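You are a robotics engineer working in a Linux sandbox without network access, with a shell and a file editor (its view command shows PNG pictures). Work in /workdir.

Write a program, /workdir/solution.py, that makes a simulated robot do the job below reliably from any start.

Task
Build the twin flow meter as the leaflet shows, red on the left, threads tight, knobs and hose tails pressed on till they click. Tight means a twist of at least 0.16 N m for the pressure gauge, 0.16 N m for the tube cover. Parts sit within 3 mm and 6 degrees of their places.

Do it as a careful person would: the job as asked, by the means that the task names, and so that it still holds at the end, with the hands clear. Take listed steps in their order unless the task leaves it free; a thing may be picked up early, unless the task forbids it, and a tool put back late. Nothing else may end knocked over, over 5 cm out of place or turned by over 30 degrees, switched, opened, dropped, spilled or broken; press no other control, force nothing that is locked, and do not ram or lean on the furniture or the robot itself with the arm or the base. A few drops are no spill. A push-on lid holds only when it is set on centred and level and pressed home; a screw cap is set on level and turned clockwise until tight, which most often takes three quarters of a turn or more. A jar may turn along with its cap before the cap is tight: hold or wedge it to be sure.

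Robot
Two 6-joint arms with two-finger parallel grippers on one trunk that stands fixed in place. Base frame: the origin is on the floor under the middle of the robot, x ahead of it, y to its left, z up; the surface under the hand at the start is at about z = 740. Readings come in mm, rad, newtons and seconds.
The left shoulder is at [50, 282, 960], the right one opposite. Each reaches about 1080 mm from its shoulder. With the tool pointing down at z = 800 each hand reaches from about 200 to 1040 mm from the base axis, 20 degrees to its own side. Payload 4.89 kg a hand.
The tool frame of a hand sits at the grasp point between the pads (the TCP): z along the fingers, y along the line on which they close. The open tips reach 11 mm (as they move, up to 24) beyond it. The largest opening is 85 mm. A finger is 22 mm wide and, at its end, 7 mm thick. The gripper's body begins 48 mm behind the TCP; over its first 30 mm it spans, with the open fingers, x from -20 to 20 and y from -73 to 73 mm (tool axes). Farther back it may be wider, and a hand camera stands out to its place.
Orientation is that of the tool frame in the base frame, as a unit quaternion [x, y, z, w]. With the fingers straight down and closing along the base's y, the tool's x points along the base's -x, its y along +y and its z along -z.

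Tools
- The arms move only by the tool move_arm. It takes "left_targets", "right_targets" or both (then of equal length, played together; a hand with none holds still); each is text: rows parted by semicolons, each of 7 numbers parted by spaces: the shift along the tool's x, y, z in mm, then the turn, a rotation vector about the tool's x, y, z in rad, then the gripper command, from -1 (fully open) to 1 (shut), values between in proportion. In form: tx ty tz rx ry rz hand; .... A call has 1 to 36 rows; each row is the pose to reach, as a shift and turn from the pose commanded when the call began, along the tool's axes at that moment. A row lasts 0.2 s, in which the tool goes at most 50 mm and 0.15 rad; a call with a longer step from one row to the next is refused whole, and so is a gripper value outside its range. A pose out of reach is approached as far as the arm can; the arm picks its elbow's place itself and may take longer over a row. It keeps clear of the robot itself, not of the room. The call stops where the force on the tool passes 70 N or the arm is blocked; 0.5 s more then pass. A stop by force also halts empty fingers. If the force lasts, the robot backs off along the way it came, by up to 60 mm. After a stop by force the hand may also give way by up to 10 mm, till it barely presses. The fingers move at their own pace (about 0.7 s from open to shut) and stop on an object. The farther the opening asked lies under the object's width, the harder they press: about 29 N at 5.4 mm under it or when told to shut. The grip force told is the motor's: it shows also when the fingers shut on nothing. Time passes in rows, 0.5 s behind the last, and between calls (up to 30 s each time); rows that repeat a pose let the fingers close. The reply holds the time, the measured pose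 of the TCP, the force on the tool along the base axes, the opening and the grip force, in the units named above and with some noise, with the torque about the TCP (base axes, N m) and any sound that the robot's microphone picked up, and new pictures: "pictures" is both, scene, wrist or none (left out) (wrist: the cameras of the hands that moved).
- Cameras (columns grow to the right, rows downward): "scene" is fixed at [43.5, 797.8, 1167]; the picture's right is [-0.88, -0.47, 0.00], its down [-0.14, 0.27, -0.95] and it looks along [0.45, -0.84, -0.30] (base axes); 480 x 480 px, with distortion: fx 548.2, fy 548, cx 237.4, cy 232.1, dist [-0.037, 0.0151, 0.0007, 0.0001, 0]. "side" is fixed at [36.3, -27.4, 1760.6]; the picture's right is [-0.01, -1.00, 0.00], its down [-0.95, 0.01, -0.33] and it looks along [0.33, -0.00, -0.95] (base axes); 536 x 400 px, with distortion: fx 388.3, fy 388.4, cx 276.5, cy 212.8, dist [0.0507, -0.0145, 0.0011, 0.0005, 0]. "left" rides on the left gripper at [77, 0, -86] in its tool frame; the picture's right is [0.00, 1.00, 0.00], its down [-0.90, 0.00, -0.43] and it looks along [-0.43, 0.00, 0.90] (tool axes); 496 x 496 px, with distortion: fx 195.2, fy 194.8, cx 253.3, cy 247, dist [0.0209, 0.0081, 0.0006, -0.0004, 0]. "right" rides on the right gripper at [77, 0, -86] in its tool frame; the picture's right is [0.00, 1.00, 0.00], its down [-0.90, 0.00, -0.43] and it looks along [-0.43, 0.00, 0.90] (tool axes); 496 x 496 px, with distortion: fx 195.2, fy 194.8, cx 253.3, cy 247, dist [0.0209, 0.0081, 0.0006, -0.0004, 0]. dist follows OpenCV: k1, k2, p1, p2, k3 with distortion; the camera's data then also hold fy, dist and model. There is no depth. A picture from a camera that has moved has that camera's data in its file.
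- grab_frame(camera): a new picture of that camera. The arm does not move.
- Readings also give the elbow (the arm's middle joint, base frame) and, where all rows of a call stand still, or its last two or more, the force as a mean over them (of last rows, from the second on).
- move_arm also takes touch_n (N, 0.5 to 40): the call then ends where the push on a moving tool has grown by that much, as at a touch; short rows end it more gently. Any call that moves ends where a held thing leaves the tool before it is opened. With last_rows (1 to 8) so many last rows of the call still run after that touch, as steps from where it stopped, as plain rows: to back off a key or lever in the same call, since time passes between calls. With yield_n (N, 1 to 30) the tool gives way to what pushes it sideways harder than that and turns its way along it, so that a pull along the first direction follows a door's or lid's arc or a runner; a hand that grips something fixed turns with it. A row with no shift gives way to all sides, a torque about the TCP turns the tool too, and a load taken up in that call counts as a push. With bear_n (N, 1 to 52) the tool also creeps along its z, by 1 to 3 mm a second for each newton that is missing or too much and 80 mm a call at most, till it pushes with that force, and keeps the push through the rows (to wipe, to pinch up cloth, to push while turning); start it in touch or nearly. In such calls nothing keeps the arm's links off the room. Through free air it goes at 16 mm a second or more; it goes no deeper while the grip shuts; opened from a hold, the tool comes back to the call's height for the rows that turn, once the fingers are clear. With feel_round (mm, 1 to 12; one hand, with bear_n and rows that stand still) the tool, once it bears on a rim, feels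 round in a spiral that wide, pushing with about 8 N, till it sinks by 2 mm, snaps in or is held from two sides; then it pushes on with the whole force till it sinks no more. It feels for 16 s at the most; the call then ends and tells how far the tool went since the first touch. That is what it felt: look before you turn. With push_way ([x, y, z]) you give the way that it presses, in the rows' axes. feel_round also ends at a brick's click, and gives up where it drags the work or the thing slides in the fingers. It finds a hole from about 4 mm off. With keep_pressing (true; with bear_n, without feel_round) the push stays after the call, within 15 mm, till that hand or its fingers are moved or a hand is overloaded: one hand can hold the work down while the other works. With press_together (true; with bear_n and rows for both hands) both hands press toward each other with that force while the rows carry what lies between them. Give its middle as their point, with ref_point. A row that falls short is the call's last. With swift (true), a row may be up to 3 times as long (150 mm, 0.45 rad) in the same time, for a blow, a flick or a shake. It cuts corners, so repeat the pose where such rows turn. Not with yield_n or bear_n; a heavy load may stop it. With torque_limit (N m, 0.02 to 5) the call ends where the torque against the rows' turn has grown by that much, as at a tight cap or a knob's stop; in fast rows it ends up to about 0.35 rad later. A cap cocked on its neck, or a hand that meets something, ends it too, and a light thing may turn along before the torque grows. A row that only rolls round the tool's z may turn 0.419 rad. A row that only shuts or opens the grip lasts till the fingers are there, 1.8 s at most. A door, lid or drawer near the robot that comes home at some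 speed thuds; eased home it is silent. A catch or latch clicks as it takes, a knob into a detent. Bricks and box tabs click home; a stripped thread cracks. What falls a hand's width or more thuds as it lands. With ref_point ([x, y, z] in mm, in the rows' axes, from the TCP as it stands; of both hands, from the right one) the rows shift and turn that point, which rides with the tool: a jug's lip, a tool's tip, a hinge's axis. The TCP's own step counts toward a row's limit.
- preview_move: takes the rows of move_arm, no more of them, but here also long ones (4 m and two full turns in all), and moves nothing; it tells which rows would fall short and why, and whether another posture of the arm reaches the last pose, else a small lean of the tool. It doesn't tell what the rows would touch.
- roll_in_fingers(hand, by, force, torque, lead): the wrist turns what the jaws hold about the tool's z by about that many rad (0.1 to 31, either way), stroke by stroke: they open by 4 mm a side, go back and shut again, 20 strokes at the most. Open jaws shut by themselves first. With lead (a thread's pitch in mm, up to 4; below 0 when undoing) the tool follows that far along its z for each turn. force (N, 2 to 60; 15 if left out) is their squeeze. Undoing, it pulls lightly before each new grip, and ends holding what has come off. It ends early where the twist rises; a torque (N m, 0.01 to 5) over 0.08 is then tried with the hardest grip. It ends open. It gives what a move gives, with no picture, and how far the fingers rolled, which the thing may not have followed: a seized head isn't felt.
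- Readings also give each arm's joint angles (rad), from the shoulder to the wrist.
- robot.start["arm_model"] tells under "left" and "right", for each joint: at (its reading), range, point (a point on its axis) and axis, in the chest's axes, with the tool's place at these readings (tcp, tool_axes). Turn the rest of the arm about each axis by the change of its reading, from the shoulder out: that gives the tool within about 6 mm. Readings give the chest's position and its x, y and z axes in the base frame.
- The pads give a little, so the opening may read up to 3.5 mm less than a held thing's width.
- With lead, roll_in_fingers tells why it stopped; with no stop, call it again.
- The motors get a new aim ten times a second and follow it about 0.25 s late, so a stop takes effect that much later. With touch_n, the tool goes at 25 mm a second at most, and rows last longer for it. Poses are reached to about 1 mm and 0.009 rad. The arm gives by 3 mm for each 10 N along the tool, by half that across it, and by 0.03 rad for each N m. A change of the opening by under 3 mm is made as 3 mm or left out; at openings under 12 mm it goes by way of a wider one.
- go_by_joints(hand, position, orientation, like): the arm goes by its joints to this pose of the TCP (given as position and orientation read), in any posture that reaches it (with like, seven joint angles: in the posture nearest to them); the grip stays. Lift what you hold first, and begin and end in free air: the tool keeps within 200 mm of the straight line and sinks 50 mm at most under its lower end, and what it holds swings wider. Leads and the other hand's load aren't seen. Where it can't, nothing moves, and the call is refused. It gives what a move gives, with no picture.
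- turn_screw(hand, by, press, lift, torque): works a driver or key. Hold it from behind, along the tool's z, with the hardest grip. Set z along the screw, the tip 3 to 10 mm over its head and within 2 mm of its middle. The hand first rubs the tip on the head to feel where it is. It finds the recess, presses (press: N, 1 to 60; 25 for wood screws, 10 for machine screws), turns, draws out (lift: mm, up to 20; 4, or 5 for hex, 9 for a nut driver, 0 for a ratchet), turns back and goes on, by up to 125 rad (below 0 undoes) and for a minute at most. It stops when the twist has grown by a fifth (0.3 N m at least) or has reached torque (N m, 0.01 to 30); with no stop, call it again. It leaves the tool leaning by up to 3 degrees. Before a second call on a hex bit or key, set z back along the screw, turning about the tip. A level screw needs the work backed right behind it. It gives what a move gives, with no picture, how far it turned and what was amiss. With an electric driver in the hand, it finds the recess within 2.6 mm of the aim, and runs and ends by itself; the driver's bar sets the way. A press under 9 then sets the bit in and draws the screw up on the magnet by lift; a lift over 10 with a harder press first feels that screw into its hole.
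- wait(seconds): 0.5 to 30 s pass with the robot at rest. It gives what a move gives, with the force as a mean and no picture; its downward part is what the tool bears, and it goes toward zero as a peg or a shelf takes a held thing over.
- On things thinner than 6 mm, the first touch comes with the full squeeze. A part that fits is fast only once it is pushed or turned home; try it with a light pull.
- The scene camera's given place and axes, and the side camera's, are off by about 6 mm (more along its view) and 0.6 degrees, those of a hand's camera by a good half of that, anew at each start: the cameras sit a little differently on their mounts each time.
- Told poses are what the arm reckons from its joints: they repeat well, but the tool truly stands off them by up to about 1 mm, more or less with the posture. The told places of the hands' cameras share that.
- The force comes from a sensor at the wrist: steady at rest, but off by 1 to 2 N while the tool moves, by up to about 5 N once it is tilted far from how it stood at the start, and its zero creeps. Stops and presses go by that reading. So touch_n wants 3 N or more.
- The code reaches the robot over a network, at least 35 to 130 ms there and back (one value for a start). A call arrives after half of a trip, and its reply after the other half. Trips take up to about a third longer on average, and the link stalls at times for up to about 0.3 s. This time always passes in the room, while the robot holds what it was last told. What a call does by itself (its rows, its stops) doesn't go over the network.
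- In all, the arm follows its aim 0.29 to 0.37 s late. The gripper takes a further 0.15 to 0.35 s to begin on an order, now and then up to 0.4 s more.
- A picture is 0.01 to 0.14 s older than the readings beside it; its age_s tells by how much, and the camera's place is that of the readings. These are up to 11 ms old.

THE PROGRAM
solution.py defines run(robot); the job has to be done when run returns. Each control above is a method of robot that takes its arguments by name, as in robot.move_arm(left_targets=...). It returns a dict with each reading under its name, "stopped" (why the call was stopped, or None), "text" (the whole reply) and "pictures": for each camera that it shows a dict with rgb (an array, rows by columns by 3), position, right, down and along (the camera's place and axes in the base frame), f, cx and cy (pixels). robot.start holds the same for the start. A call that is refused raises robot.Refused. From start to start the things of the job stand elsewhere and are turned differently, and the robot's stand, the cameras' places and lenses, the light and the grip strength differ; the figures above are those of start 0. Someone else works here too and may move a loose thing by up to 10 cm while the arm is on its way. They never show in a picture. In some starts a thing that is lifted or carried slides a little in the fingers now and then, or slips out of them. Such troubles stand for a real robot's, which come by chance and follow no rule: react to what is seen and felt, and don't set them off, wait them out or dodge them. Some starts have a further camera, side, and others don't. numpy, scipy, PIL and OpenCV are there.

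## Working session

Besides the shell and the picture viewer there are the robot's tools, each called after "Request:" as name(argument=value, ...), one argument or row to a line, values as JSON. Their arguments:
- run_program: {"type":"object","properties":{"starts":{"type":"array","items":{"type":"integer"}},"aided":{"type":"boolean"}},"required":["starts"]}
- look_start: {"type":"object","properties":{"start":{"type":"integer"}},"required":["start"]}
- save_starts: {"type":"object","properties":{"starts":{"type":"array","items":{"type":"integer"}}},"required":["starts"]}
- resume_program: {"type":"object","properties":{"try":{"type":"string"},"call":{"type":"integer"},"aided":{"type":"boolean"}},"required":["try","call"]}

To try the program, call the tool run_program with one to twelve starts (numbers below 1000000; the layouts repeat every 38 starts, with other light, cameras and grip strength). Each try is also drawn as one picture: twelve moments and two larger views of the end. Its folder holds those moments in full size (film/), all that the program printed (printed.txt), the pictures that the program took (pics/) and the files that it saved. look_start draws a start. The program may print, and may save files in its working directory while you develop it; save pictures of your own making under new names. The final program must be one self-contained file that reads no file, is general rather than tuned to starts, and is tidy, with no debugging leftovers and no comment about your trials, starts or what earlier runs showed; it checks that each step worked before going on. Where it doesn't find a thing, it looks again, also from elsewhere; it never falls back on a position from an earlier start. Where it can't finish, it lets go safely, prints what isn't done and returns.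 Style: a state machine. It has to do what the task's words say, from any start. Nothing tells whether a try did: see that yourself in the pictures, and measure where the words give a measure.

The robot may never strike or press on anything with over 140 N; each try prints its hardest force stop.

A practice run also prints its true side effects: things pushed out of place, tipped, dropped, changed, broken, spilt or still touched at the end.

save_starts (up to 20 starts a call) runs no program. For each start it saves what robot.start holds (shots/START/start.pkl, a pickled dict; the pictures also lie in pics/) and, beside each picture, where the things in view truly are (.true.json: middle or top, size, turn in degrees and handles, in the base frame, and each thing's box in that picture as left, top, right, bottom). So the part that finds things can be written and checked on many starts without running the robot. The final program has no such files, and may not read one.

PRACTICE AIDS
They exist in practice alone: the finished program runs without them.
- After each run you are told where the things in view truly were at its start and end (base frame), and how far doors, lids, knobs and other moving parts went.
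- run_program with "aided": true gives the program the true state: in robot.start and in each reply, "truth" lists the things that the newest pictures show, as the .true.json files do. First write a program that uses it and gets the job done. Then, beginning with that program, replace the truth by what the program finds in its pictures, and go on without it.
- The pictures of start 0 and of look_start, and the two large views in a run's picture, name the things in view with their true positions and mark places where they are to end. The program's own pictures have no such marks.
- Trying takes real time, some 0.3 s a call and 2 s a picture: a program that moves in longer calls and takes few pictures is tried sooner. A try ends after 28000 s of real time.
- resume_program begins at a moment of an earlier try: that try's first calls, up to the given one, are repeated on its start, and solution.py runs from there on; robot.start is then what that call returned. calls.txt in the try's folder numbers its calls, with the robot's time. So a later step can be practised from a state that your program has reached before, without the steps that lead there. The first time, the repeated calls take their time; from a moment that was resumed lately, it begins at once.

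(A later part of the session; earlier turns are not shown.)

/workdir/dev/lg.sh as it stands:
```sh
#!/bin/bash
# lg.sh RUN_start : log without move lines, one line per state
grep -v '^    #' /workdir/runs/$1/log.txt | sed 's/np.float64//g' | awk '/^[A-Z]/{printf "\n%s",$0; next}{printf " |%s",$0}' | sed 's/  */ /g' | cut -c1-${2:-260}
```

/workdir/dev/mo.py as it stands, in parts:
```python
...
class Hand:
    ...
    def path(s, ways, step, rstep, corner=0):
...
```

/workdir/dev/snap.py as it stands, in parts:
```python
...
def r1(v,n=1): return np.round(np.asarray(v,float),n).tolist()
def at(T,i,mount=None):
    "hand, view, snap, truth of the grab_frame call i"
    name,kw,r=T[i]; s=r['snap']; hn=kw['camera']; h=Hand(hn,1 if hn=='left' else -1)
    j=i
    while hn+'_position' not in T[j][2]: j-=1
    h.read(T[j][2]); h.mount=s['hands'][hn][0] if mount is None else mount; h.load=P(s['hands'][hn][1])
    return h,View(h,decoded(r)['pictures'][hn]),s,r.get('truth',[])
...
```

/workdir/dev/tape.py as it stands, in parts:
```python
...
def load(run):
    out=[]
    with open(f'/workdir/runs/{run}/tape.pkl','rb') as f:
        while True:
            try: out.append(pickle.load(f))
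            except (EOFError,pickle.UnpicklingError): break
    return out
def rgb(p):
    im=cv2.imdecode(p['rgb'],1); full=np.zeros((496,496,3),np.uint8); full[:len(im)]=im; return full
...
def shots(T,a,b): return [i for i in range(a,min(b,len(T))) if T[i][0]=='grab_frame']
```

View /tmp/s.png

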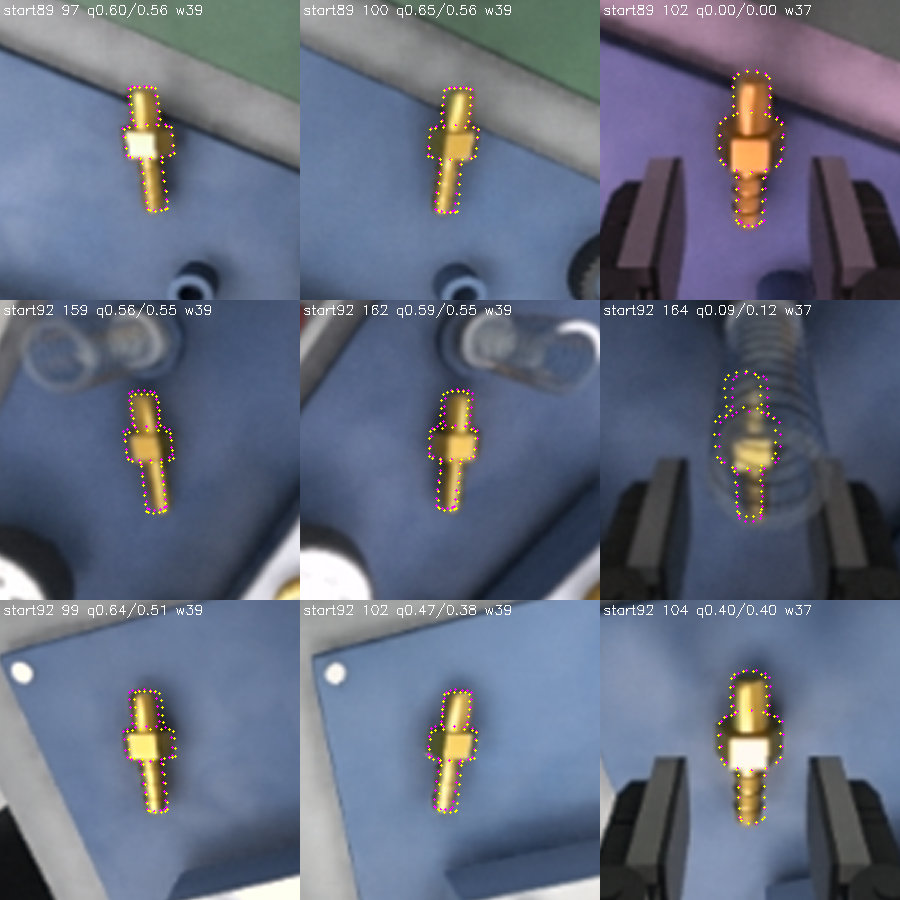

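```bash
cd /workdir && export OMP_NUM_THREADS=1 OPENBLAS_NUM_THREADS=1 && cat > /tmp/a.py <<'E'
import sys; sys.path.insert(0,'/workdir/dev')
from snap import *
def cast(v,rgbim):
    pale = rgbim[::3, ::3][v.unhidden[::3, ::3] > 0]
    pale = pale[(pale.max(1) < 250) & (pale.min(1) > 70)]
    cast = np.ones(3, np.float32); n=0
    for tolerance in (0.25, 0.12):
        even = pale / cast
        grey = pale[np.ptp(even, axis=1) < tolerance * even.max(1)]
        if len(grey) > 200:
            cast = np.median(grey / grey.mean(1, keepdims=True), axis=0); n=len(grey)
    return cast,n
for run in ('014_start89','014_start94','014_start96','014_start97','014_start99','014_start108'):
    T=load(run); C={'left':[],'right':[]}
    for i in shots(T,0,700):
        h,v,s,tr=at(T,i); im=np.float32(rgb(T[i][2]['pictures'][h.name])[:376]); c,n=cast(v,im)
        C[h.name].append((i,*c,n,*(im.mean((0,1))/im.mean()),im.mean()))
    for k,c in C.items():
        c=np.array(c); d=c[:,1:4]-np.median(c[:,1:4],0)
        print(run,k,len(c),'first',r1(c[0,1:4],3),'median',r1(np.median(c[:,1:4],0),3),'p50,p90,max',r1(np.percentile(abs(d).max(1),[50,90,100]),3),'mean lum',r1(np.percentile(c[:,-1],[0,50,100]),0))
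        if run=='014_start89' and k=='left':
            for row in c[:26]: print('  ',r1(row,3))
E
python3 /tmp/a.py
```

```text
014_start89 left 165 first [1.024, 1.003, 0.975] median [1.022, 1.006, 0.963] p50,p90,max [0.017, 0.022, 0.137] mean lum [108.0, 137.0, 159.0]
   [2.0, 1.024, 1.003, 0.975, 11370.0, 1.021, 1.016, 0.963, 131.493]
   [5.0, 1.019, 1.003, 0.979, 9445.0, 0.991, 1.026, 0.983, 122.693]
   [9.0, 1.021, 1.002, 0.978, 9610.0, 0.998, 1.019, 0.982, 127.387]
   [12.0, 1.02, 1.002, 0.979, 8259.0, 1.002, 1.014, 0.984, 138.499]
   [14.0, 1.02, 1.002, 0.979, 9444.0, 1.024, 1.013, 0.962, 127.327]
   [17.0, 1.04, 1.011, 0.949, 7660.0, 1.021, 1.009, 0.969, 151.558]
   [20.0, 1.043, 1.011, 0.945, 8344.0, 1.0, 1.014, 0.986, 134.759]
   [23.0, 1.039, 1.01, 0.95, 6632.0, 0.995, 1.021, 0.984, 151.521]
   [27.0, 1.04, 1.01, 0.949, 6646.0, 0.996, 1.029, 0.976, 150.228]
   [30.0, 1.018, 1.0, 0.981, 6143.0, 0.983, 1.003, 1.015, 131.744]
   [32.0, 1.018, 1.0, 0.981, 9890.0, 1.01, 1.013, 0.977, 147.937]
   [73.0, 1.017, 1.0, 0.982, 7579.0, 0.986, 1.03, 0.985, 133.355]
   [76.0, 1.023, 0.998, 0.979, 9758.0, 0.996, 1.021, 0.983, 115.086]
   [78.0, 1.018, 1.0, 0.981, 8195.0, 0.989, 1.038, 0.973, 118.353]
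   [86.0, 1.018, 1.0, 0.983, 8264.0, 1.006, 0.993, 1.001, 124.326]
   [93.0, 1.019, 1.0, 0.981, 9431.0, 1.004, 0.997, 1.0, 121.223]
   [97.0, 1.022, 1.004, 0.976, 6921.0, 1.002, 1.03, 0.968, 138.338]
   [100.0, 1.021, 1.0, 0.978, 6712.0, 0.987, 1.029, 0.984, 119.397]
   [102.0, 0.914, 1.141, 0.944, 7636.0, 0.97, 1.052, 0.978, 121.401]
   [106.0, 1.023, 1.003, 0.976, 10954.0, 1.022, 1.017, 0.961, 123.828]
   [110.0, 1.043, 1.009, 0.946, 9124.0, 1.011, 1.017, 0.972, 139.394]
   [112.0, 1.018, 1.002, 0.981, 9756.0, 0.999, 1.018, 0.982, 126.582]
   [116.0, 1.019, 1.002, 0.98, 9408.0, 0.994, 1.016, 0.99, 131.246]
   [119.0, 1.02, 1.002, 0.979, 9839.0, 1.008, 1.015, 0.977, 125.442]
   [121.0, 1.019, 1.0, 0.98, 9408.0, 1.023, 1.011, 0.966, 136.08]
   [124.0, 1.038, 1.009, 0.951, 6999.0, 1.026, 1.01, 0.963, 137.491]
014_start89 right 132 first [1.025, 1.005, 0.97] median [1.032, 1.007, 0.963] p50,p90,max [0.011, 0.023, 0.027] mean lum [113.0, 155.0, 177.0]
014_start94 left 43 first [0.952, 1.009, 1.041] median [0.951, 1.007, 1.043] p50,p90,max [0.003, 0.033, 0.04] mean lum [113.0, 135.0, 157.0]
014_start94 right 58 first [0.969, 1.01, 1.026] median [0.966, 1.01, 1.026] p50,p90,max [0.007, 0.031, 0.038] mean lum [106.0, 127.0, 149.0]
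014_start96 left 33 first [1.059, 1.002, 0.943] median [1.053, 1.0, 0.95] p50,p90,max [0.004, 0.026, 0.033] mean lum [106.0, 122.0, 152.0]
014_start96 right 72 first [1.063, 0.997, 0.942] median [1.056, 0.997, 0.949] p50,p90,max [0.003, 0.02, 0.031] mean lum [98.0, 122.0, 152.0]
014_start97 left 45 first [0.903, 0.998, 1.1] median [0.905, 0.998, 1.099] p50,p90,max [0.003, 0.033, 0.041] mean lum [117.0, 137.0, 171.0]
014_start97 right 52 first [0.969, 1.0, 1.036] median [0.967, 0.996, 1.038] p50,p90,max [0.005, 0.037, 0.043] mean lum [107.0, 128.0, 156.0]
014_start99 left 38 first [1.029, 1.007, 0.96] median [1.021, 1.003, 0.979] p50,p90,max [0.007, 0.026, 0.03] mean lum [90.0, 116.0, 136.0]
014_start99 right 59 first [1.013, 1.006, 0.98] median [1.003, 1.003, 0.998] p50,p90,max [0.006, 0.026, 0.034] mean lum [97.0, 125.0, 152.0]
014_start108 left 63 first [1.063, 0.991, 0.945] median [1.062, 0.993, 0.946] p50,p90,max [0.003, 0.023, 0.12] mean lum [115.0, 135.0, 160.0]
014_start108 right 42 first [1.073, 0.991, 0.937] median [1.067, 0.991, 0.942] p50,p90,max [0.003, 0.02, 0.024] mean lum [117.0, 137.0, 152.0]
```

```bash
cd /workdir && grep -n -A14 '^PICK left hose tail #105' runs/014_start92/log.txt | cut -c1-220; python3 - <<'E'
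import sys; sys.path.insert(0,'/workdir/dev')
from snap import *
T=load('014_start92'); print(T[110][2]['text'][:1200]); print(T[110][1])
E
bash dev/lg.sh 014_start95 200 | sed -n 18,60p
```

```text
101:PICK left hose tail #105 t119 pic35 left
102-    #106 120.7 l1 [283.1, 167.5, 813.1] w26.8 F[0.0, -0.0, 0.0] Tz0.01 
103-    #107 123.0 l8 [283.2, 167.5, 778.9] w26.8 F[0.0, -0.0, 0.0] Tz0.01 {'touch_n': 4.0}
104-    #108 124.2 l1 [283.3, 167.5, 779.1] w19.3 F[0.0, -1.0, 1.0] Tz0.01 
105-    #109 125.5 l3 [282.9, 166.5, 808.5] w19.3 F[1.0, -0.0, -1.0] Tz0.01 
106-HAND_OVER left hose tail #109 t126 pic35 left
107-    #110 127.1 l7 [304.9, 137.5, 909.7] w0.0 F[-1.0, 0.0, -1.0] Tz0.02  heard: thud stopped in row 5 (left hand): the held thing left the tool
108-  TROUBLE the part slipped out of the fingers
109-RECOVER left hose tail #110 t127 pic35 left
110-    #111 128.4 l1 [305.3, 137.4, 909.6] w12.1 F[0.0, -0.0, -0.0] Tz0.00 
111-    #112 129.8 l4 [305.5, 141.7, 948.8] w12.1 F[0.0, -1.0, -0.0] Tz0.00 
112-FIND_BLOCK left hose tail #112 t130 pic35 left
113-    #113 132.5 l6 [429.8, 148.9, 1049.4] w84.8 F[0.0, -0.0, -0.0] Tz0.01 
114-    #113 132.5 r6 [429.4, -149.7, 1049.4] w84.8 F[1.0, 0.0, 0.0] Tz0.01 
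115-    #116 134.2 l3 [560.1, 150.4, 1050.9] w85.1 F[0.0, -0.0, -0.0] Tz0.01 
time_s: 127.1
left_position: [304.9, 137.5, 909.7]
left_orientation: [0.757, 0.651, -0.041, 0.052]
left_contact_force: [-0.6, 0.2, -0.8]
left_wrist_torque: [0.02, -0.05, 0.02]
left_width: 0.0
left_grip_force: 29.9
left_joint angles: [0.407, -0.222, 0.0, 2.421, 2.257, 1.452, -1.311]
left_elbow: [-27.9, 450.1, 1375.0]
right_position: [447.4, -600.1, 1002.1]
right_orientation: [0.0, 1.0, -0.002, 0.002]
right_contact_force: [-0.3, 0.8, 1.3]
right_wrist_torque: [-0.12, -0.02, 0.0]
right_width: 84.8
right_grip_force: 0.2
right_joint angles: [-0.752, -0.145, 0.0, 2.073, 1.934, 1.573, -0.754]
right_elbow: [20.0, -373.0, 1381.1]
left joints allow a turn about the tool's z of: [1.745, -4.363]
chest position: [-0.8, 0.3, 960.0]
chest axes: [[1.0, -0.0006, 0.001], [0.0006, 1.0, -0.0004], [-0.001, 0.0004, 1.0]]
heard: thud
stopped in row 5 (left hand): the held thing left the tool; the commanded pose is now the measured one
{'left_targets': '-0.0895 -0.1941 -47.8008 0.0000 -0.0000 -0.0000 1.0000;-0.1791 -0.3881 -95.6016 0.0000 -0.0000 -0.0000 1.0000;-0.1791 -0.3881 -95.6016 0.0000 0.0000 0.0000 1.0000;-44.3307 56.3245 -105.9912 -0.0420 -0.2525 -0.1206 1.0000;-88.4824 113.0372 -116.3807 -0.0650 -0.5275 -0.2006 1.0000;-132.6341 169.7498 -126.7702 -0.0910 -0.7826 -0.2078 1.0000;-132.6341 169.7498 -126.7702 -0.0910 -0.7826 -0.2078 1.0000', 'swift': True}
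RELEASE right green knob #88 t107 pic31 right
CHECK right green knob #90 t110 pic31 right | block [470.9, -50.9, -0.0] q0.95 | seated 9.0 err[0.9, -0.9, -0.4] lean 0/0
CHOOSE left hose tail #92 t112 pic32 right | chose left PASS_ON c24 tilt0 w17+10 [-40.0, 159.0, -27.0]
INSPECT left hose tail #94 t114 pic32 left | seen q0.71 err[0.1, -0.4, 0.3] lean 90/90 PASS_ON c24 tilt0 w17+10
PICK left hose tail #103 t120 pic35 left
HAND_OVER left hose tail #107 t127 pic35 left
SEAT left hose tail #114 t139 pic35 right | block [471.1, -50.9, -0.2] q0.81 | load err[0.4, -0.3, -0.6] lean 0/0
PRESS left hose tail #120 t147 pic36 right
RELEASE left hose tail #121 t149 pic36 right
CHECK left hose tail #123 t152 pic36 right | block [470.9, -51.0, 0.1] q0.89 | seated 3.0 err[0.8, -1.0, -0.4] lean 0/0
CHOOSE right hose tail #125 t154 pic37 right | chose right MOVE c72 tilt15 w8+10 [33.0, -147.0, -27.0]
INSPECT right hose tail #126 t154 pic37 right | seen q0.73 err[0.4, -0.2, 0.3] lean 90/90 MOVE c70 tilt15 w8+10
PICK right hose tail #135 t161 pic40 right
SET_DOWN right hose tail #139 t167 pic40 right
CHOOSE right hose tail #144 t176 pic40 right | chose left PASS_ON c32 tilt0 w17+10 [-10.0, 165.0, -27.0]
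INSPECT right hose tail #146 t179 pic40 left | seen q0.62 err[1.1, -0.3, 0.3] lean 90/90 PASS_ON c31 tilt0 w17+10
PICK right hose tail #155 t186 pic43 left
HAND_OVER right hose tail #159 t193 pic43 left | TROUBLE the part slipped out of the fingers
RECOVER right hose tail #160 t194 pic43 left
FIND_BLOCK right hose tail #162 t197 pic43 left
SURVEY right hose tail #165 t199 pic45 left
MAP right hose tail #201 t222 pic69 left | block [470.7, -50.3, 785.6, 0.1] found [('gauge', [117.0, 52.0, -15.0], 0, 0.78), ('tube cover', [94.0, -203.0, -17.0], 90, 0.68), ('tube cover', [120.0, 175
CHOOSE right hose tail #201 t222 pic69 left | chose right SEAT c83 tilt5 w8+10 [70.0, -260.0, -18.0]
INSPECT right hose tail #203 t254 pic69 right | TROUBLE the hose tail is not where it was
RECOVER right hose tail #211 t260 pic72 right
FIND_BLOCK right hose tail #213 t263 pic72 right
SURVEY right hose tail #216 t265 pic74 right
MAP right hose tail #240 t280 pic90 right | block [470.4, -50.9, 785.6, -0.1] found [('gauge', [117.0, 52.0, -15.0], 0, 0.8), ('tube cover', [94.0, -203.0, -17.0], 90, 0.7), ('tube cover', [120.0, 175
CHOOSE right hose tail #240 t280 pic90 right | chose left SEAT c6 tilt0 w8+10 [-35.0, 318.0, -13.0]
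INSPECT right hose tail #242 t308 pic90 left | seen q0.50 err[-5.6, 229.8, -38.4] lean 0/0 SEAT c5 tilt0 w8+10
PICK right hose tail #251 t314 pic93 left | TROUBLE the fingers did not shut on the hose tail
RECOVER right hose tail #255 t320 pic93 left
FIND_BLOCK right hose tail #257 t323 pic93 left
SURVEY right hose tail #260 t325 pic95 left
MAP right hose tail #284 t339 pic111 left | block [470.6, -50.6, 785.6, 0.0] found [('gauge', [117.0, 52.0, -15.0], 0, 0.75), ('tube cover', [94.0, -203.0, -17.0], 90, 0.67), ('tube cover', [119.0, 17
CHOOSE right hose tail #284 t339 pic111 left | chose left SEAT c7 tilt10 w8+10 [-36.0, 317.0, -5.0]
INSPECT right hose tail #286 t371 pic111 left | seen q0.51 err[-6.8, 228.9, -38.4] lean 0/0 SEAT c6 tilt0 w8+10
PICK right hose tail #295 t376 pic114 left | TROUBLE the fingers did not shut on the hose tail
RECOVER right hose tail #299 t384 pic114 left
FIND_BLOCK right hose tail #301 t387 pic114 left
SURVEY right hose tail #304 t389 pic116 left
MAP right hose tail #340 t410 pic140 left | block [470.7, -50.8, 785.6, -0.2] found [('gauge', [117.0, 53.0, -15.0], 0, 0.78), ('tube cover', [94.0, -203.0, -17.0], 90, 0.66), ('tube cover', [120.0, 1
CHOOSE right hose tail #340 t410 pic140 left | chose left SEAT c6 tilt0 w8+10 [-34.0, 318.0, -13.0]
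```

```bash
cd /workdir && for r in runs/01[234]_*; do awk -v r=$r '/^PICK/{p=$0; getline a; getline b; getline c; getline d; getline e; if (e ~ /^HAND_OVER/) {getline f; print substr(r,6), p; print "   ", c; print "   ", substr(f,1,170)}}' $r/log.txt; done | paste - - - | sed 's/  */ /g; s/F\[[^]]*\] Tz[-0-9.]*//g' | cut -c1-210; grep -c "left the tool" runs/01[234]_*/log.txt; ls runs/014_start92 runs/014_start92/film
```

```text
012_start0 PICK left hose tail #102 t129 pic35 right	 #105 134.4 r1 [433.1, -88.1, 778.0] w18.8  	 #107 139.2 r13 [420.0, -0.8, 934.5] w18.8  
012_start0 PICK right hose tail #157 t197 pic44 right	 #160 202.6 r1 [319.8, -217.8, 777.5] w18.8  	 #162 206.8 r10 [418.9, -0.2, 935.5] w18.8  
012_start0 PICK right tube cover #427 t566 pic91 left	 #430 573.3 l1 [232.2, -64.0, 781.9] w36.5  	 #432 577.0 l8 [419.0, 0.7, 969.9] w36.5  
012_start1 PICK left hose tail #103 t128 pic35 left	 #106 133.4 l1 [369.1, 249.5, 777.4] w18.8  	 #108 138.0 l12 [428.6, 0.1, 935.0] w18.8  
012_start1 PICK right hose tail #325 t376 pic141 right	 #328 380.7 r1 [395.9, -57.0, 779.9] w17.2  	 #330 384.3 r7 [429.2, -0.6, 934.5] w16.8  
012_start6 PICK left hose tail #105 t147 pic35 right	 #108 152.2 r1 [435.7, -309.2, 776.7] w17.2  	 #110 157.0 r14 [419.8, -1.0, 935.2] w16.9  
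012_start6 PICK right hose tail #140 t194 pic41 left	 #143 198.7 l1 [402.4, 61.4, 777.6] w18.7  	 #145 203.3 l13 [419.9, -0.1, 934.2] w18.7  
012_start7 PICK right hose tail #268 t287 pic83 right	 #271 291.6 r1 [301.0, -163.9, 778.4] w18.7  	 #273 295.6 r10 [419.4, 0.4, 934.5] w18.7  
013_start43 PICK left red knob #74 t83 pic29 right	 #77 87.7 r1 [345.6, -160.1, 779.7] w25.6  	 #79 91.5 r9 [431.0, -0.6, 935.3] w25.6  
013_start43 PICK left hose tail #148 t179 pic42 left	 #151 183.9 l1 [438.0, 230.4, 779.4] w18.7  	 #153 187.5 l7 [431.6, 1.3, 935.2] w18.7  
013_start43 PICK right hose tail #182 t225 pic48 right	 #185 229.9 r1 [398.4, -140.3, 777.9] w18.7  	 #187 234.4 r12 [432.8, -1.1, 935.8] w17.3  
013_start43 PICK right tube cover #429 t550 pic91 right	 #432 555.7 r1 [360.4, 153.2, 784.9] w35.3  	 #434 560.1 r12 [430.7, -0.9, 968.6] w35.3  
013_start46 PICK right green knob #80 t91 pic31 left	 #83 96.0 l1 [323.6, 237.8, 772.6] w26.0  	 #85 99.9 l10 [477.7, -0.1, 934.7] w26.0  
013_start46 PICK left hose tail #115 t142 pic37 right	 #118 146.6 r1 [460.2, -173.1, 778.3] w18.9  	 #120 150.3 r9 [477.9, -0.2, 935.4] w18.9  
013_start46 PICK right hose tail #229 t264 pic79 right	 #232 268.8 r1 [436.9, 147.9, 778.1] w18.9  	 #234 272.5 r9 [479.5, 0.9, 935.3] w18.9  
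013_start46 PICK filter #282 t325 pic88 right	 #285 329.9 r1 [385.4, 143.5, 775.8] w10.5  	 #287 333.3 r7 [477.5, -0.1, 935.1] w10.5  
013_start46 PICK left tube cover #450 t526 pic119 left	 #453 532.4 l1 [489.9, 190.8, 780.4] w36.3  	 #455 536.1 l9 [479.7, 0.9, 950.6] w36.3  
013_start46 PICK right tube cover #505 t618 pic126 right	 #508 625.5 r1 [540.5, -215.8, 782.7] w35.3  	 #510 629.3 r9 [480.1, -0.7, 970.5] w35.3  
013_start47 PICK right hose tail #131 t159 pic41 left	 #134 164.0 l1 [520.0, 243.6, 777.5] w18.9  	 #136 168.5 l12 [501.4, 0.6, 935.0] w18.9  
013_start47 PICK filter #184 t225 pic50 left	 #187 229.6 l1 [588.6, 95.7, 776.4] w10.5  	 #189 234.7 l15 [499.7, 0.6, 934.7] w10.5  
013_start47 PICK right tube cover #416 t553 pic89 left	 #419 559.1 l1 [407.1, 237.2, 782.1] w35.1  	 #421 563.2 l10 [500.2, -0.1, 970.4] w35.1  
013_start49 PICK left hose tail #105 t126 pic36 left	 #108 130.8 l1 [323.3, 119.9, 778.3] w18.8  	 #110 134.4 l8 [419.3, -0.5, 935.1] w18.4  
013_start49 PICK right hose tail #158 t189 pic45 right	 #161 193.9 r1 [283.1, -206.2, 778.7] w18.8  	 #163 198.1 r10 [419.6, 0.9, 934.8] w18.8  
013_start52 PICK left hose tail #105 t139 pic36 left	 #108 144.5 l1 [408.5, -88.2, 778.6] w19.2  	 #110 147.9 l7 [418.3, 0.1, 935.4] w19.2  
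013_start52 PICK left hose tail #132 t171 pic40 left	 #135 176.2 l1 [293.9, 157.7, 777.5] w19.2  	 #137 179.8 l8 [419.7, -0.7, 934.9] w19.2  
013_start52 PICK right hose tail #244 t294 pic80 left	 #247 299.4 l1 [371.4, 182.5, 778.5] w18.8  	 #249 303.2 l9 [420.4, 0.9, 935.4] w18.8  
013_start55 PICK right green knob #98 t109 pic34 right	 #101 113.8 r1 [442.7, 116.4, 779.7] w26.0  	 #103 117.5 r9 [499.4, 0.4, 935.0] w26.0  
013_start67 PICK left hose tail #106 t129 pic36 left	 #109 134.2 l1 [331.9, 106.1, 778.0] w18.8  	 #111 137.6 l7 [419.7, 0.8, 935.5] w18.8  
013_start67 PICK right hose tail #218 t254 pic73 left	 #221 258.9 l1 [282.5, 114.9, 778.4] w18.8  	 #223 262.9 l10 [419.3, -0.9, 934.4] w18.8  
013_start75 PICK left hose tail #130 t172 pic40 left	 #133 176.8 l1 [454.2, 201.2, 777.9] w18.8  	 #135 181.1 l11 [500.6, -0.6, 934.4] w18.8  
013_start75 PICK right hose tail #184 t244 pic49 left	 #187 249.3 l1 [464.5, 202.1, 778.1] w18.8  	 #189 253.6 l11 [500.2, 0.1, 934.9] w18.8  
013_start75 PICK left tube cover #380 t518 pic85 left	 #383 524.7 l1 [600.4, 9.5, 781.9] w36.4  	 #385 528.9 l10 [500.0, 1.5, 950.7] w36.4  
013_start75 PICK right tube cover #435 t615 pic92 left	 #438 622.6 l1 [520.8, 265.9, 784.1] w35.3  	 #440 626.5 l9 [499.3, 1.2, 969.9] w35.3  
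014_start107 PICK left hose tail #123 t154 pic38 right	 #126 159.8 r1 [414.5, 114.5, 778.0] w18.9  	 #128 163.8 r9 [479.5, -0.4, 934.8] w18.9  
014_start108 PICK left hose tail #105 t122 pic36 left	 #108 126.9 l1 [432.1, -98.8, 778.4] w18.9  	 #110 130.7 l9 [480.4, -0.3, 934.4] w18.9  
014_start108 PICK right hose tail #139 t167 pic41 left	 #142 171.9 l1 [464.3, 288.6, 777.4] w18.9  	 #144 176.9 l15 [478.7, -0.8, 935.6] w18.9  
014_start108 PICK filter #208 t250 pic54 left	 #211 256.6 l1 [440.7, 221.6, 775.9] w10.5  	 #213 260.2 l8 [478.1, 0.6, 935.3] w10.5  
014_start108 PICK right green float #356 t436 pic83 left	 #359 440.6 l1 [309.4, 160.1, 765.3] w10.1  	 #361 444.8 l11 [478.9, 0.5, 951.3] w10.1  
014_start108 PICK left tube cover #388 t474 pic88 left	 #391 480.8 l1 [313.9, 267.1, 771.6] w36.4  	 #393 484.8 l10 [480.0, 0.1, 949.8] w36.4  
014_start108 PICK right tube cover #447 t573 pic98 right	 #450 578.9 r1 [545.0, -168.3, 781.3] w36.4  	 #452 584.6 r18 [479.3, -0.7, 970.0] w36.4  
014_start92 PICK left hose tail #105 t119 pic35 left	 #108 124.2 l1 [283.3, 167.5, 779.1] w19.3  	 #110 127.1 l7 [304.9, 137.5, 909.7] w0.0  heard: thud stopped in row 5 (left hand): the held thing left the too
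014_start94 PICK left hose tail #107 t135 pic36 right	 #110 140.4 r1 [403.5, -159.7, 777.9] w18.7  	 #112 145.6 r15 [430.4, -0.8, 935.6] w18.7  
014_start94 PICK right hose tail #160 t209 pic44 left	 #163 214.7 l1 [353.7, -166.7, 778.4] w18.7  	 #165 218.8 l9 [430.7, 0.1, 934.1] w18.7  
014_start94 PICK right tube cover #416 t555 pic94 left	 #419 561.8 l1 [365.0, 167.1, 782.3] w36.4  	 #421 566.1 l10 [430.1, 0.2, 969.7] w36.4  
014_start95 PICK left hose tail #103 t120 pic35 left	 #106 125.2 l1 [423.1, 110.7, 778.4] w18.9  	 #108 129.1 l9 [499.6, 1.3, 935.0] w18.9  
014_start95 PICK right hose tail #155 t186 pic43 left	 #158 191.4 l1 [471.2, 114.8, 777.8] w18.9  	 #160 194.4 l9 [483.4, 68.4, 916.1] w0.0  heard: thud stopped in row 6 (left hand): the held thing left the too
014_start96 PICK left hose tail #103 t126 pic35 right	 #106 131.8 r1 [411.4, -159.9, 776.2] w17.2  	 #108 136.8 r14 [430.5, 0.4, 934.4] w16.5  
014_start96 PICK right hose tail #154 t196 pic43 left	 #157 201.3 l1 [351.0, 203.6, 779.8] w18.8  	 #159 205.3 l9 [430.9, 0.4, 933.3] w18.8  
014_start96 PICK right tube cover #422 t560 pic94 left	 #425 566.5 l1 [396.5, 262.8, 781.6] w36.3  	 #427 571.0 l11 [429.3, 0.4, 969.6] w36.3  
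014_start97 PICK left hose tail #103 t123 pic35 right	 #106 129.0 r1 [395.5, 56.8, 777.8] w18.9  	 #108 132.4 r7 [430.5, -0.3, 934.5] w18.9  
014_start97 PICK right hose tail #137 t167 pic40 right	 #140 172.0 r1 [461.7, -139.3, 778.4] w18.9  	 #142 175.8 r9 [430.2, 0.3, 933.9] w18.9  
014_start98 PICK left hose tail #102 t125 pic35 left	 #105 130.6 l1 [403.6, 29.5, 777.9] w18.8  	 #107 134.1 l7 [420.2, 0.1, 934.8] w18.8  
014_start98 PICK right hose tail #218 t255 pic72 right	 #221 260.8 r1 [299.9, -215.7, 777.8] w18.8  	 #223 265.6 r9 [419.6, 1.0, 934.3] w18.8  
014_start98 PICK right tube cover #521 t664 pic144 left	 #524 670.8 l1 [278.2, -232.3, 781.0] w36.4  	 #526 675.8 l10 [420.3, -0.9, 968.5] w36.4  
014_start99 PICK right hose tail #130 t147 pic40 left	 #133 151.8 l1 [346.8, -144.9, 778.3] w18.9  	 #135 155.1 l7 [419.7, 0.2, 934.7] w18.9  
014_start99 PICK left red float #278 t321 pic69 left	 #281 325.5 l1 [207.7, 9.8, 766.3] w10.0  	 #283 329.4 l10 [420.6, -0.3, 950.9] w10.0  
runs/012_start0/log.txt:0
runs/012_start1/log.txt:0
runs/012_start6/log.txt:0
runs/012_start7/log.txt:2
runs/013_start43/log.txt:0
runs/013_start46/log.txt:0
runs/013_start47/log.txt:0
runs/013_start49/log.txt:0
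runs/013_start52/log.txt:0
runs/013_start55/log.txt:1
runs/013_start67/log.txt:1
runs/013_start75/log.txt:0
runs/014_start107/log.txt:0
runs/014_start108/log.txt:0
runs/014_start89/log.txt:0
runs/014_start92/log.txt:1
runs/014_start94/log.txt:0
runs/014_start95/log.txt:1
runs/014_start96/log.txt:0
runs/014_start97/log.txt:0
runs/014_start98/log.txt:0
runs/014_start99/log.txt:0
runs/014_start92:
calls.txt
film
film.png
log.txt
pics
printed.txt
solution.py
tape.pkl

runs/014_start92/film:
00_0s.png
01_25s.png
02_64s.png
03_88s.png
04_114s.png
05_142s.png
06_184s.png
07_240s.png
08_314s.png
09_403s.png
10_507s.png
11_607s.png
```

```bash
cd /workdir && for r in 012_start7 013_start55 013_start67 014_start95; do echo == $r; grep -B7 "left the tool" runs/$r/log.txt | cut -c1-170; done; python3 - <<'E'
import sys; sys.path.insert(0,'/workdir/dev')
from snap import *
T=load('014_start95'); print(T[160][1]); print(T[160][2]['left_orientation'])
E
```

```text
== 012_start7
  seen q0.68 err[1.5, 1.7, 0.4] lean 90/90 MOVE c58 tilt0 w17+10
PICK right hose tail #131 t154 pic40 right
    #132 155.2 r1 [351.4, -149.7, 813.2] w27.1 F[-0.0, 0.0, -0.0] Tz0.00 
    #133 157.5 r8 [352.2, -150.3, 777.5] w27.1 F[0.0, -0.0, 0.0] Tz0.01 {'touch_n': 4.0}
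    #134 158.8 r1 [352.2, -150.3, 777.6] w18.7 F[0.0, -0.0, 0.0] Tz0.00 
    #135 160.1 r3 [351.8, -150.4, 808.1] w18.7 F[-0.0, -0.0, -0.0] Tz0.00 
SET_DOWN right hose tail #135 t160 pic40 right
    #137 161.6 r9 [335.1, -153.6, 901.7] w0.0 F[-0.0, -0.0, -1.0] Tz0.00  stopped in row 4 (right hand): the held thing left the tool
  TROUBLE stopped in row 4 (right hand): the held thing left the tool; the commanded pose is now the measured one
== 013_start55
  seen q0.51 err[-0.4, 0.5, 0.0] lean 0/0 SEAT c8 tilt0 w8+10
PICK left hose tail #131 t151 pic40 left
    #132 152.5 l1 [530.1, 93.4, 844.8] w17.2 F[0.0, 1.0, 1.0] Tz-0.01 
    #133 154.7 l8 [529.1, 94.0, 806.0] w17.2 F[0.0, 1.0, 0.0] Tz-0.03 {'touch_n': 4.0}
    #134 156.0 l1 [529.1, 94.1, 806.0] w7.3 F[0.0, 1.0, 1.0] Tz-0.03 
    #135 157.3 l3 [528.9, 94.2, 835.4] w7.3 F[0.0, 1.0, -0.0] Tz-0.02 
SEAT left hose tail #135 t157 pic40 left
    #137 158.7 l9 [495.5, 72.5, 928.7] w0.0 F[0.0, 1.0, 0.0] Tz-0.01  heard: thud stopped in row 4 (left hand): the held thing left the tool
== 013_start67
    #139 178.4 r4 [375.4, -133.1, 899.8] w56.4 F[-0.0, 0.0, 0.0] Tz0.00 
    #142 179.9 r3 [498.4, -200.1, 900.1] w56.4 F[-0.0, 1.0, -0.0] Tz0.01 
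    #144 181.7 r5 [426.0, -186.5, 814.9] w56.4 F[-0.0, 0.0, 0.0] Tz0.01 
  seen q0.77 err[0.1, 1.1, 0.4] lean 90/90 MOVE c92 tilt30 w10+10
PICK right hose tail #146 t182 pic43 right
    #147 185.9 r12 [394.3, -172.0, 810.0] w20.4 F[-1.0, -0.0, -0.0] Tz0.01 
    #148 188.1 r7 [407.8, -178.9, 781.7] w20.4 F[-1.0, -0.0, 1.0] Tz0.00 {'touch_n': 4.0}
    #149 189.7 r1 [408.3, -179.4, 781.5] w0.0 F[-1.0, -1.0, 1.0] Tz0.01  stopped in row 1 (right hand): the held thing left the tool
== 014_start95
  seen q0.62 err[1.1, -0.3, 0.3] lean 90/90 PASS_ON c31 tilt0 w17+10
PICK right hose tail #155 t186 pic43 left
    #156 187.7 l1 [471.1, 115.2, 813.4] w27.2 F[0.0, -0.0, 0.0] Tz0.01 
    #157 190.1 l8 [471.3, 114.8, 777.9] w27.2 F[0.0, -0.0, 1.0] Tz0.02 {'touch_n': 4.0}
    #158 191.4 l1 [471.2, 114.8, 777.8] w18.9 F[0.0, 0.0, 1.0] Tz0.02 
    #159 192.7 l3 [471.8, 114.9, 807.8] w18.9 F[0.0, 0.0, -0.0] Tz0.00 
HAND_OVER right hose tail #159 t193 pic43 left
    #160 194.4 l9 [483.4, 68.4, 916.1] w0.0 F[0.0, -1.0, -0.0] Tz-0.02  heard: thud stopped in row 6 (left hand): the held thing left the tool
{'left_targets': '0.0951 0.0014 -47.5422 -0.0000 0.0000 -0.0000 1.0000;0.1901 0.0029 -95.0843 -0.0000 0.0000 -0.0000 1.0000;0.1901 0.0029 -95.0843 0.0000 0.0000 0.0000 1.0000;-4.7454 -23.1358 -101.4436 0.1464 0.0284 -0.3262 1.0000;-9.6809 -46.2744 -107.8030 0.2946 0.1085 -0.6447 1.0000;-14.6164 -69.4130 -114.1623 0.4289 0.2399 -0.9454 1.0000;-19.5519 -92.5517 -120.5216 0.5341 0.4140 -1.2180 1.0000;-24.4874 -115.6903 -126.8810 0.6007 0.6160 -1.4543 1.0000;-24.4874 -115.6903 -126.8810 0.6007 0.6160 -1.4543 1.0000', 'swift': True}
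[-0.335, 0.93, -0.144, -0.054]
```

```bash
cd /workdir && export OMP_NUM_THREADS=1 && python3 - <<'E'
import sys; sys.path.insert(0,'/workdir/dev')
from snap import *
for run,c in (('012_start7',137),('013_start55',137),('014_start92',110),('014_start95',160)):
    T=load(run); seen={}
    for i in shots(T,c,c+50):
        for t in T[i][2].get('truth',[]):
            if t['name']=='hose tail': seen[tuple(t['centre'])]=t['tilt']
    r=T[c][2]; h=[k for k in T[c][1] if 'targets' in k][0][:-8]
    s=T[shots(T,c,c+50)[0]][2]['snap']
    print(run,'stop at',r[h+'_position'],'block',r1(s['block']),seen)
E
```

```text
012_start7 stop at [335.1, -153.6, 901.7] block [320.0, -0.5, 785.7, -0.2] {(292.0, 88.0, 811.0): 0, (341.0, -129.0, 758.0): 90}
013_start55 stop at [495.5, 72.5, 928.7] block [469.7, -49.3, 786.0, -0.0] {(530.0, 93.0, 775.0): 0, (563.0, -158.0, 758.0): 90}
014_start92 stop at [304.9, 137.5, 909.7] block [318.6, 0.2, 785.8, -0.2] {(349.0, 133.0, 758.0): 90, (425.0, -73.0, 758.0): 90}
014_start95 stop at [483.4, 68.4, 916.1] block [470.9, -51.0, 785.6, 0.1] {(442.0, 38.0, 811.0): 0, (152.0, -189.0, 8.0): 90}
```

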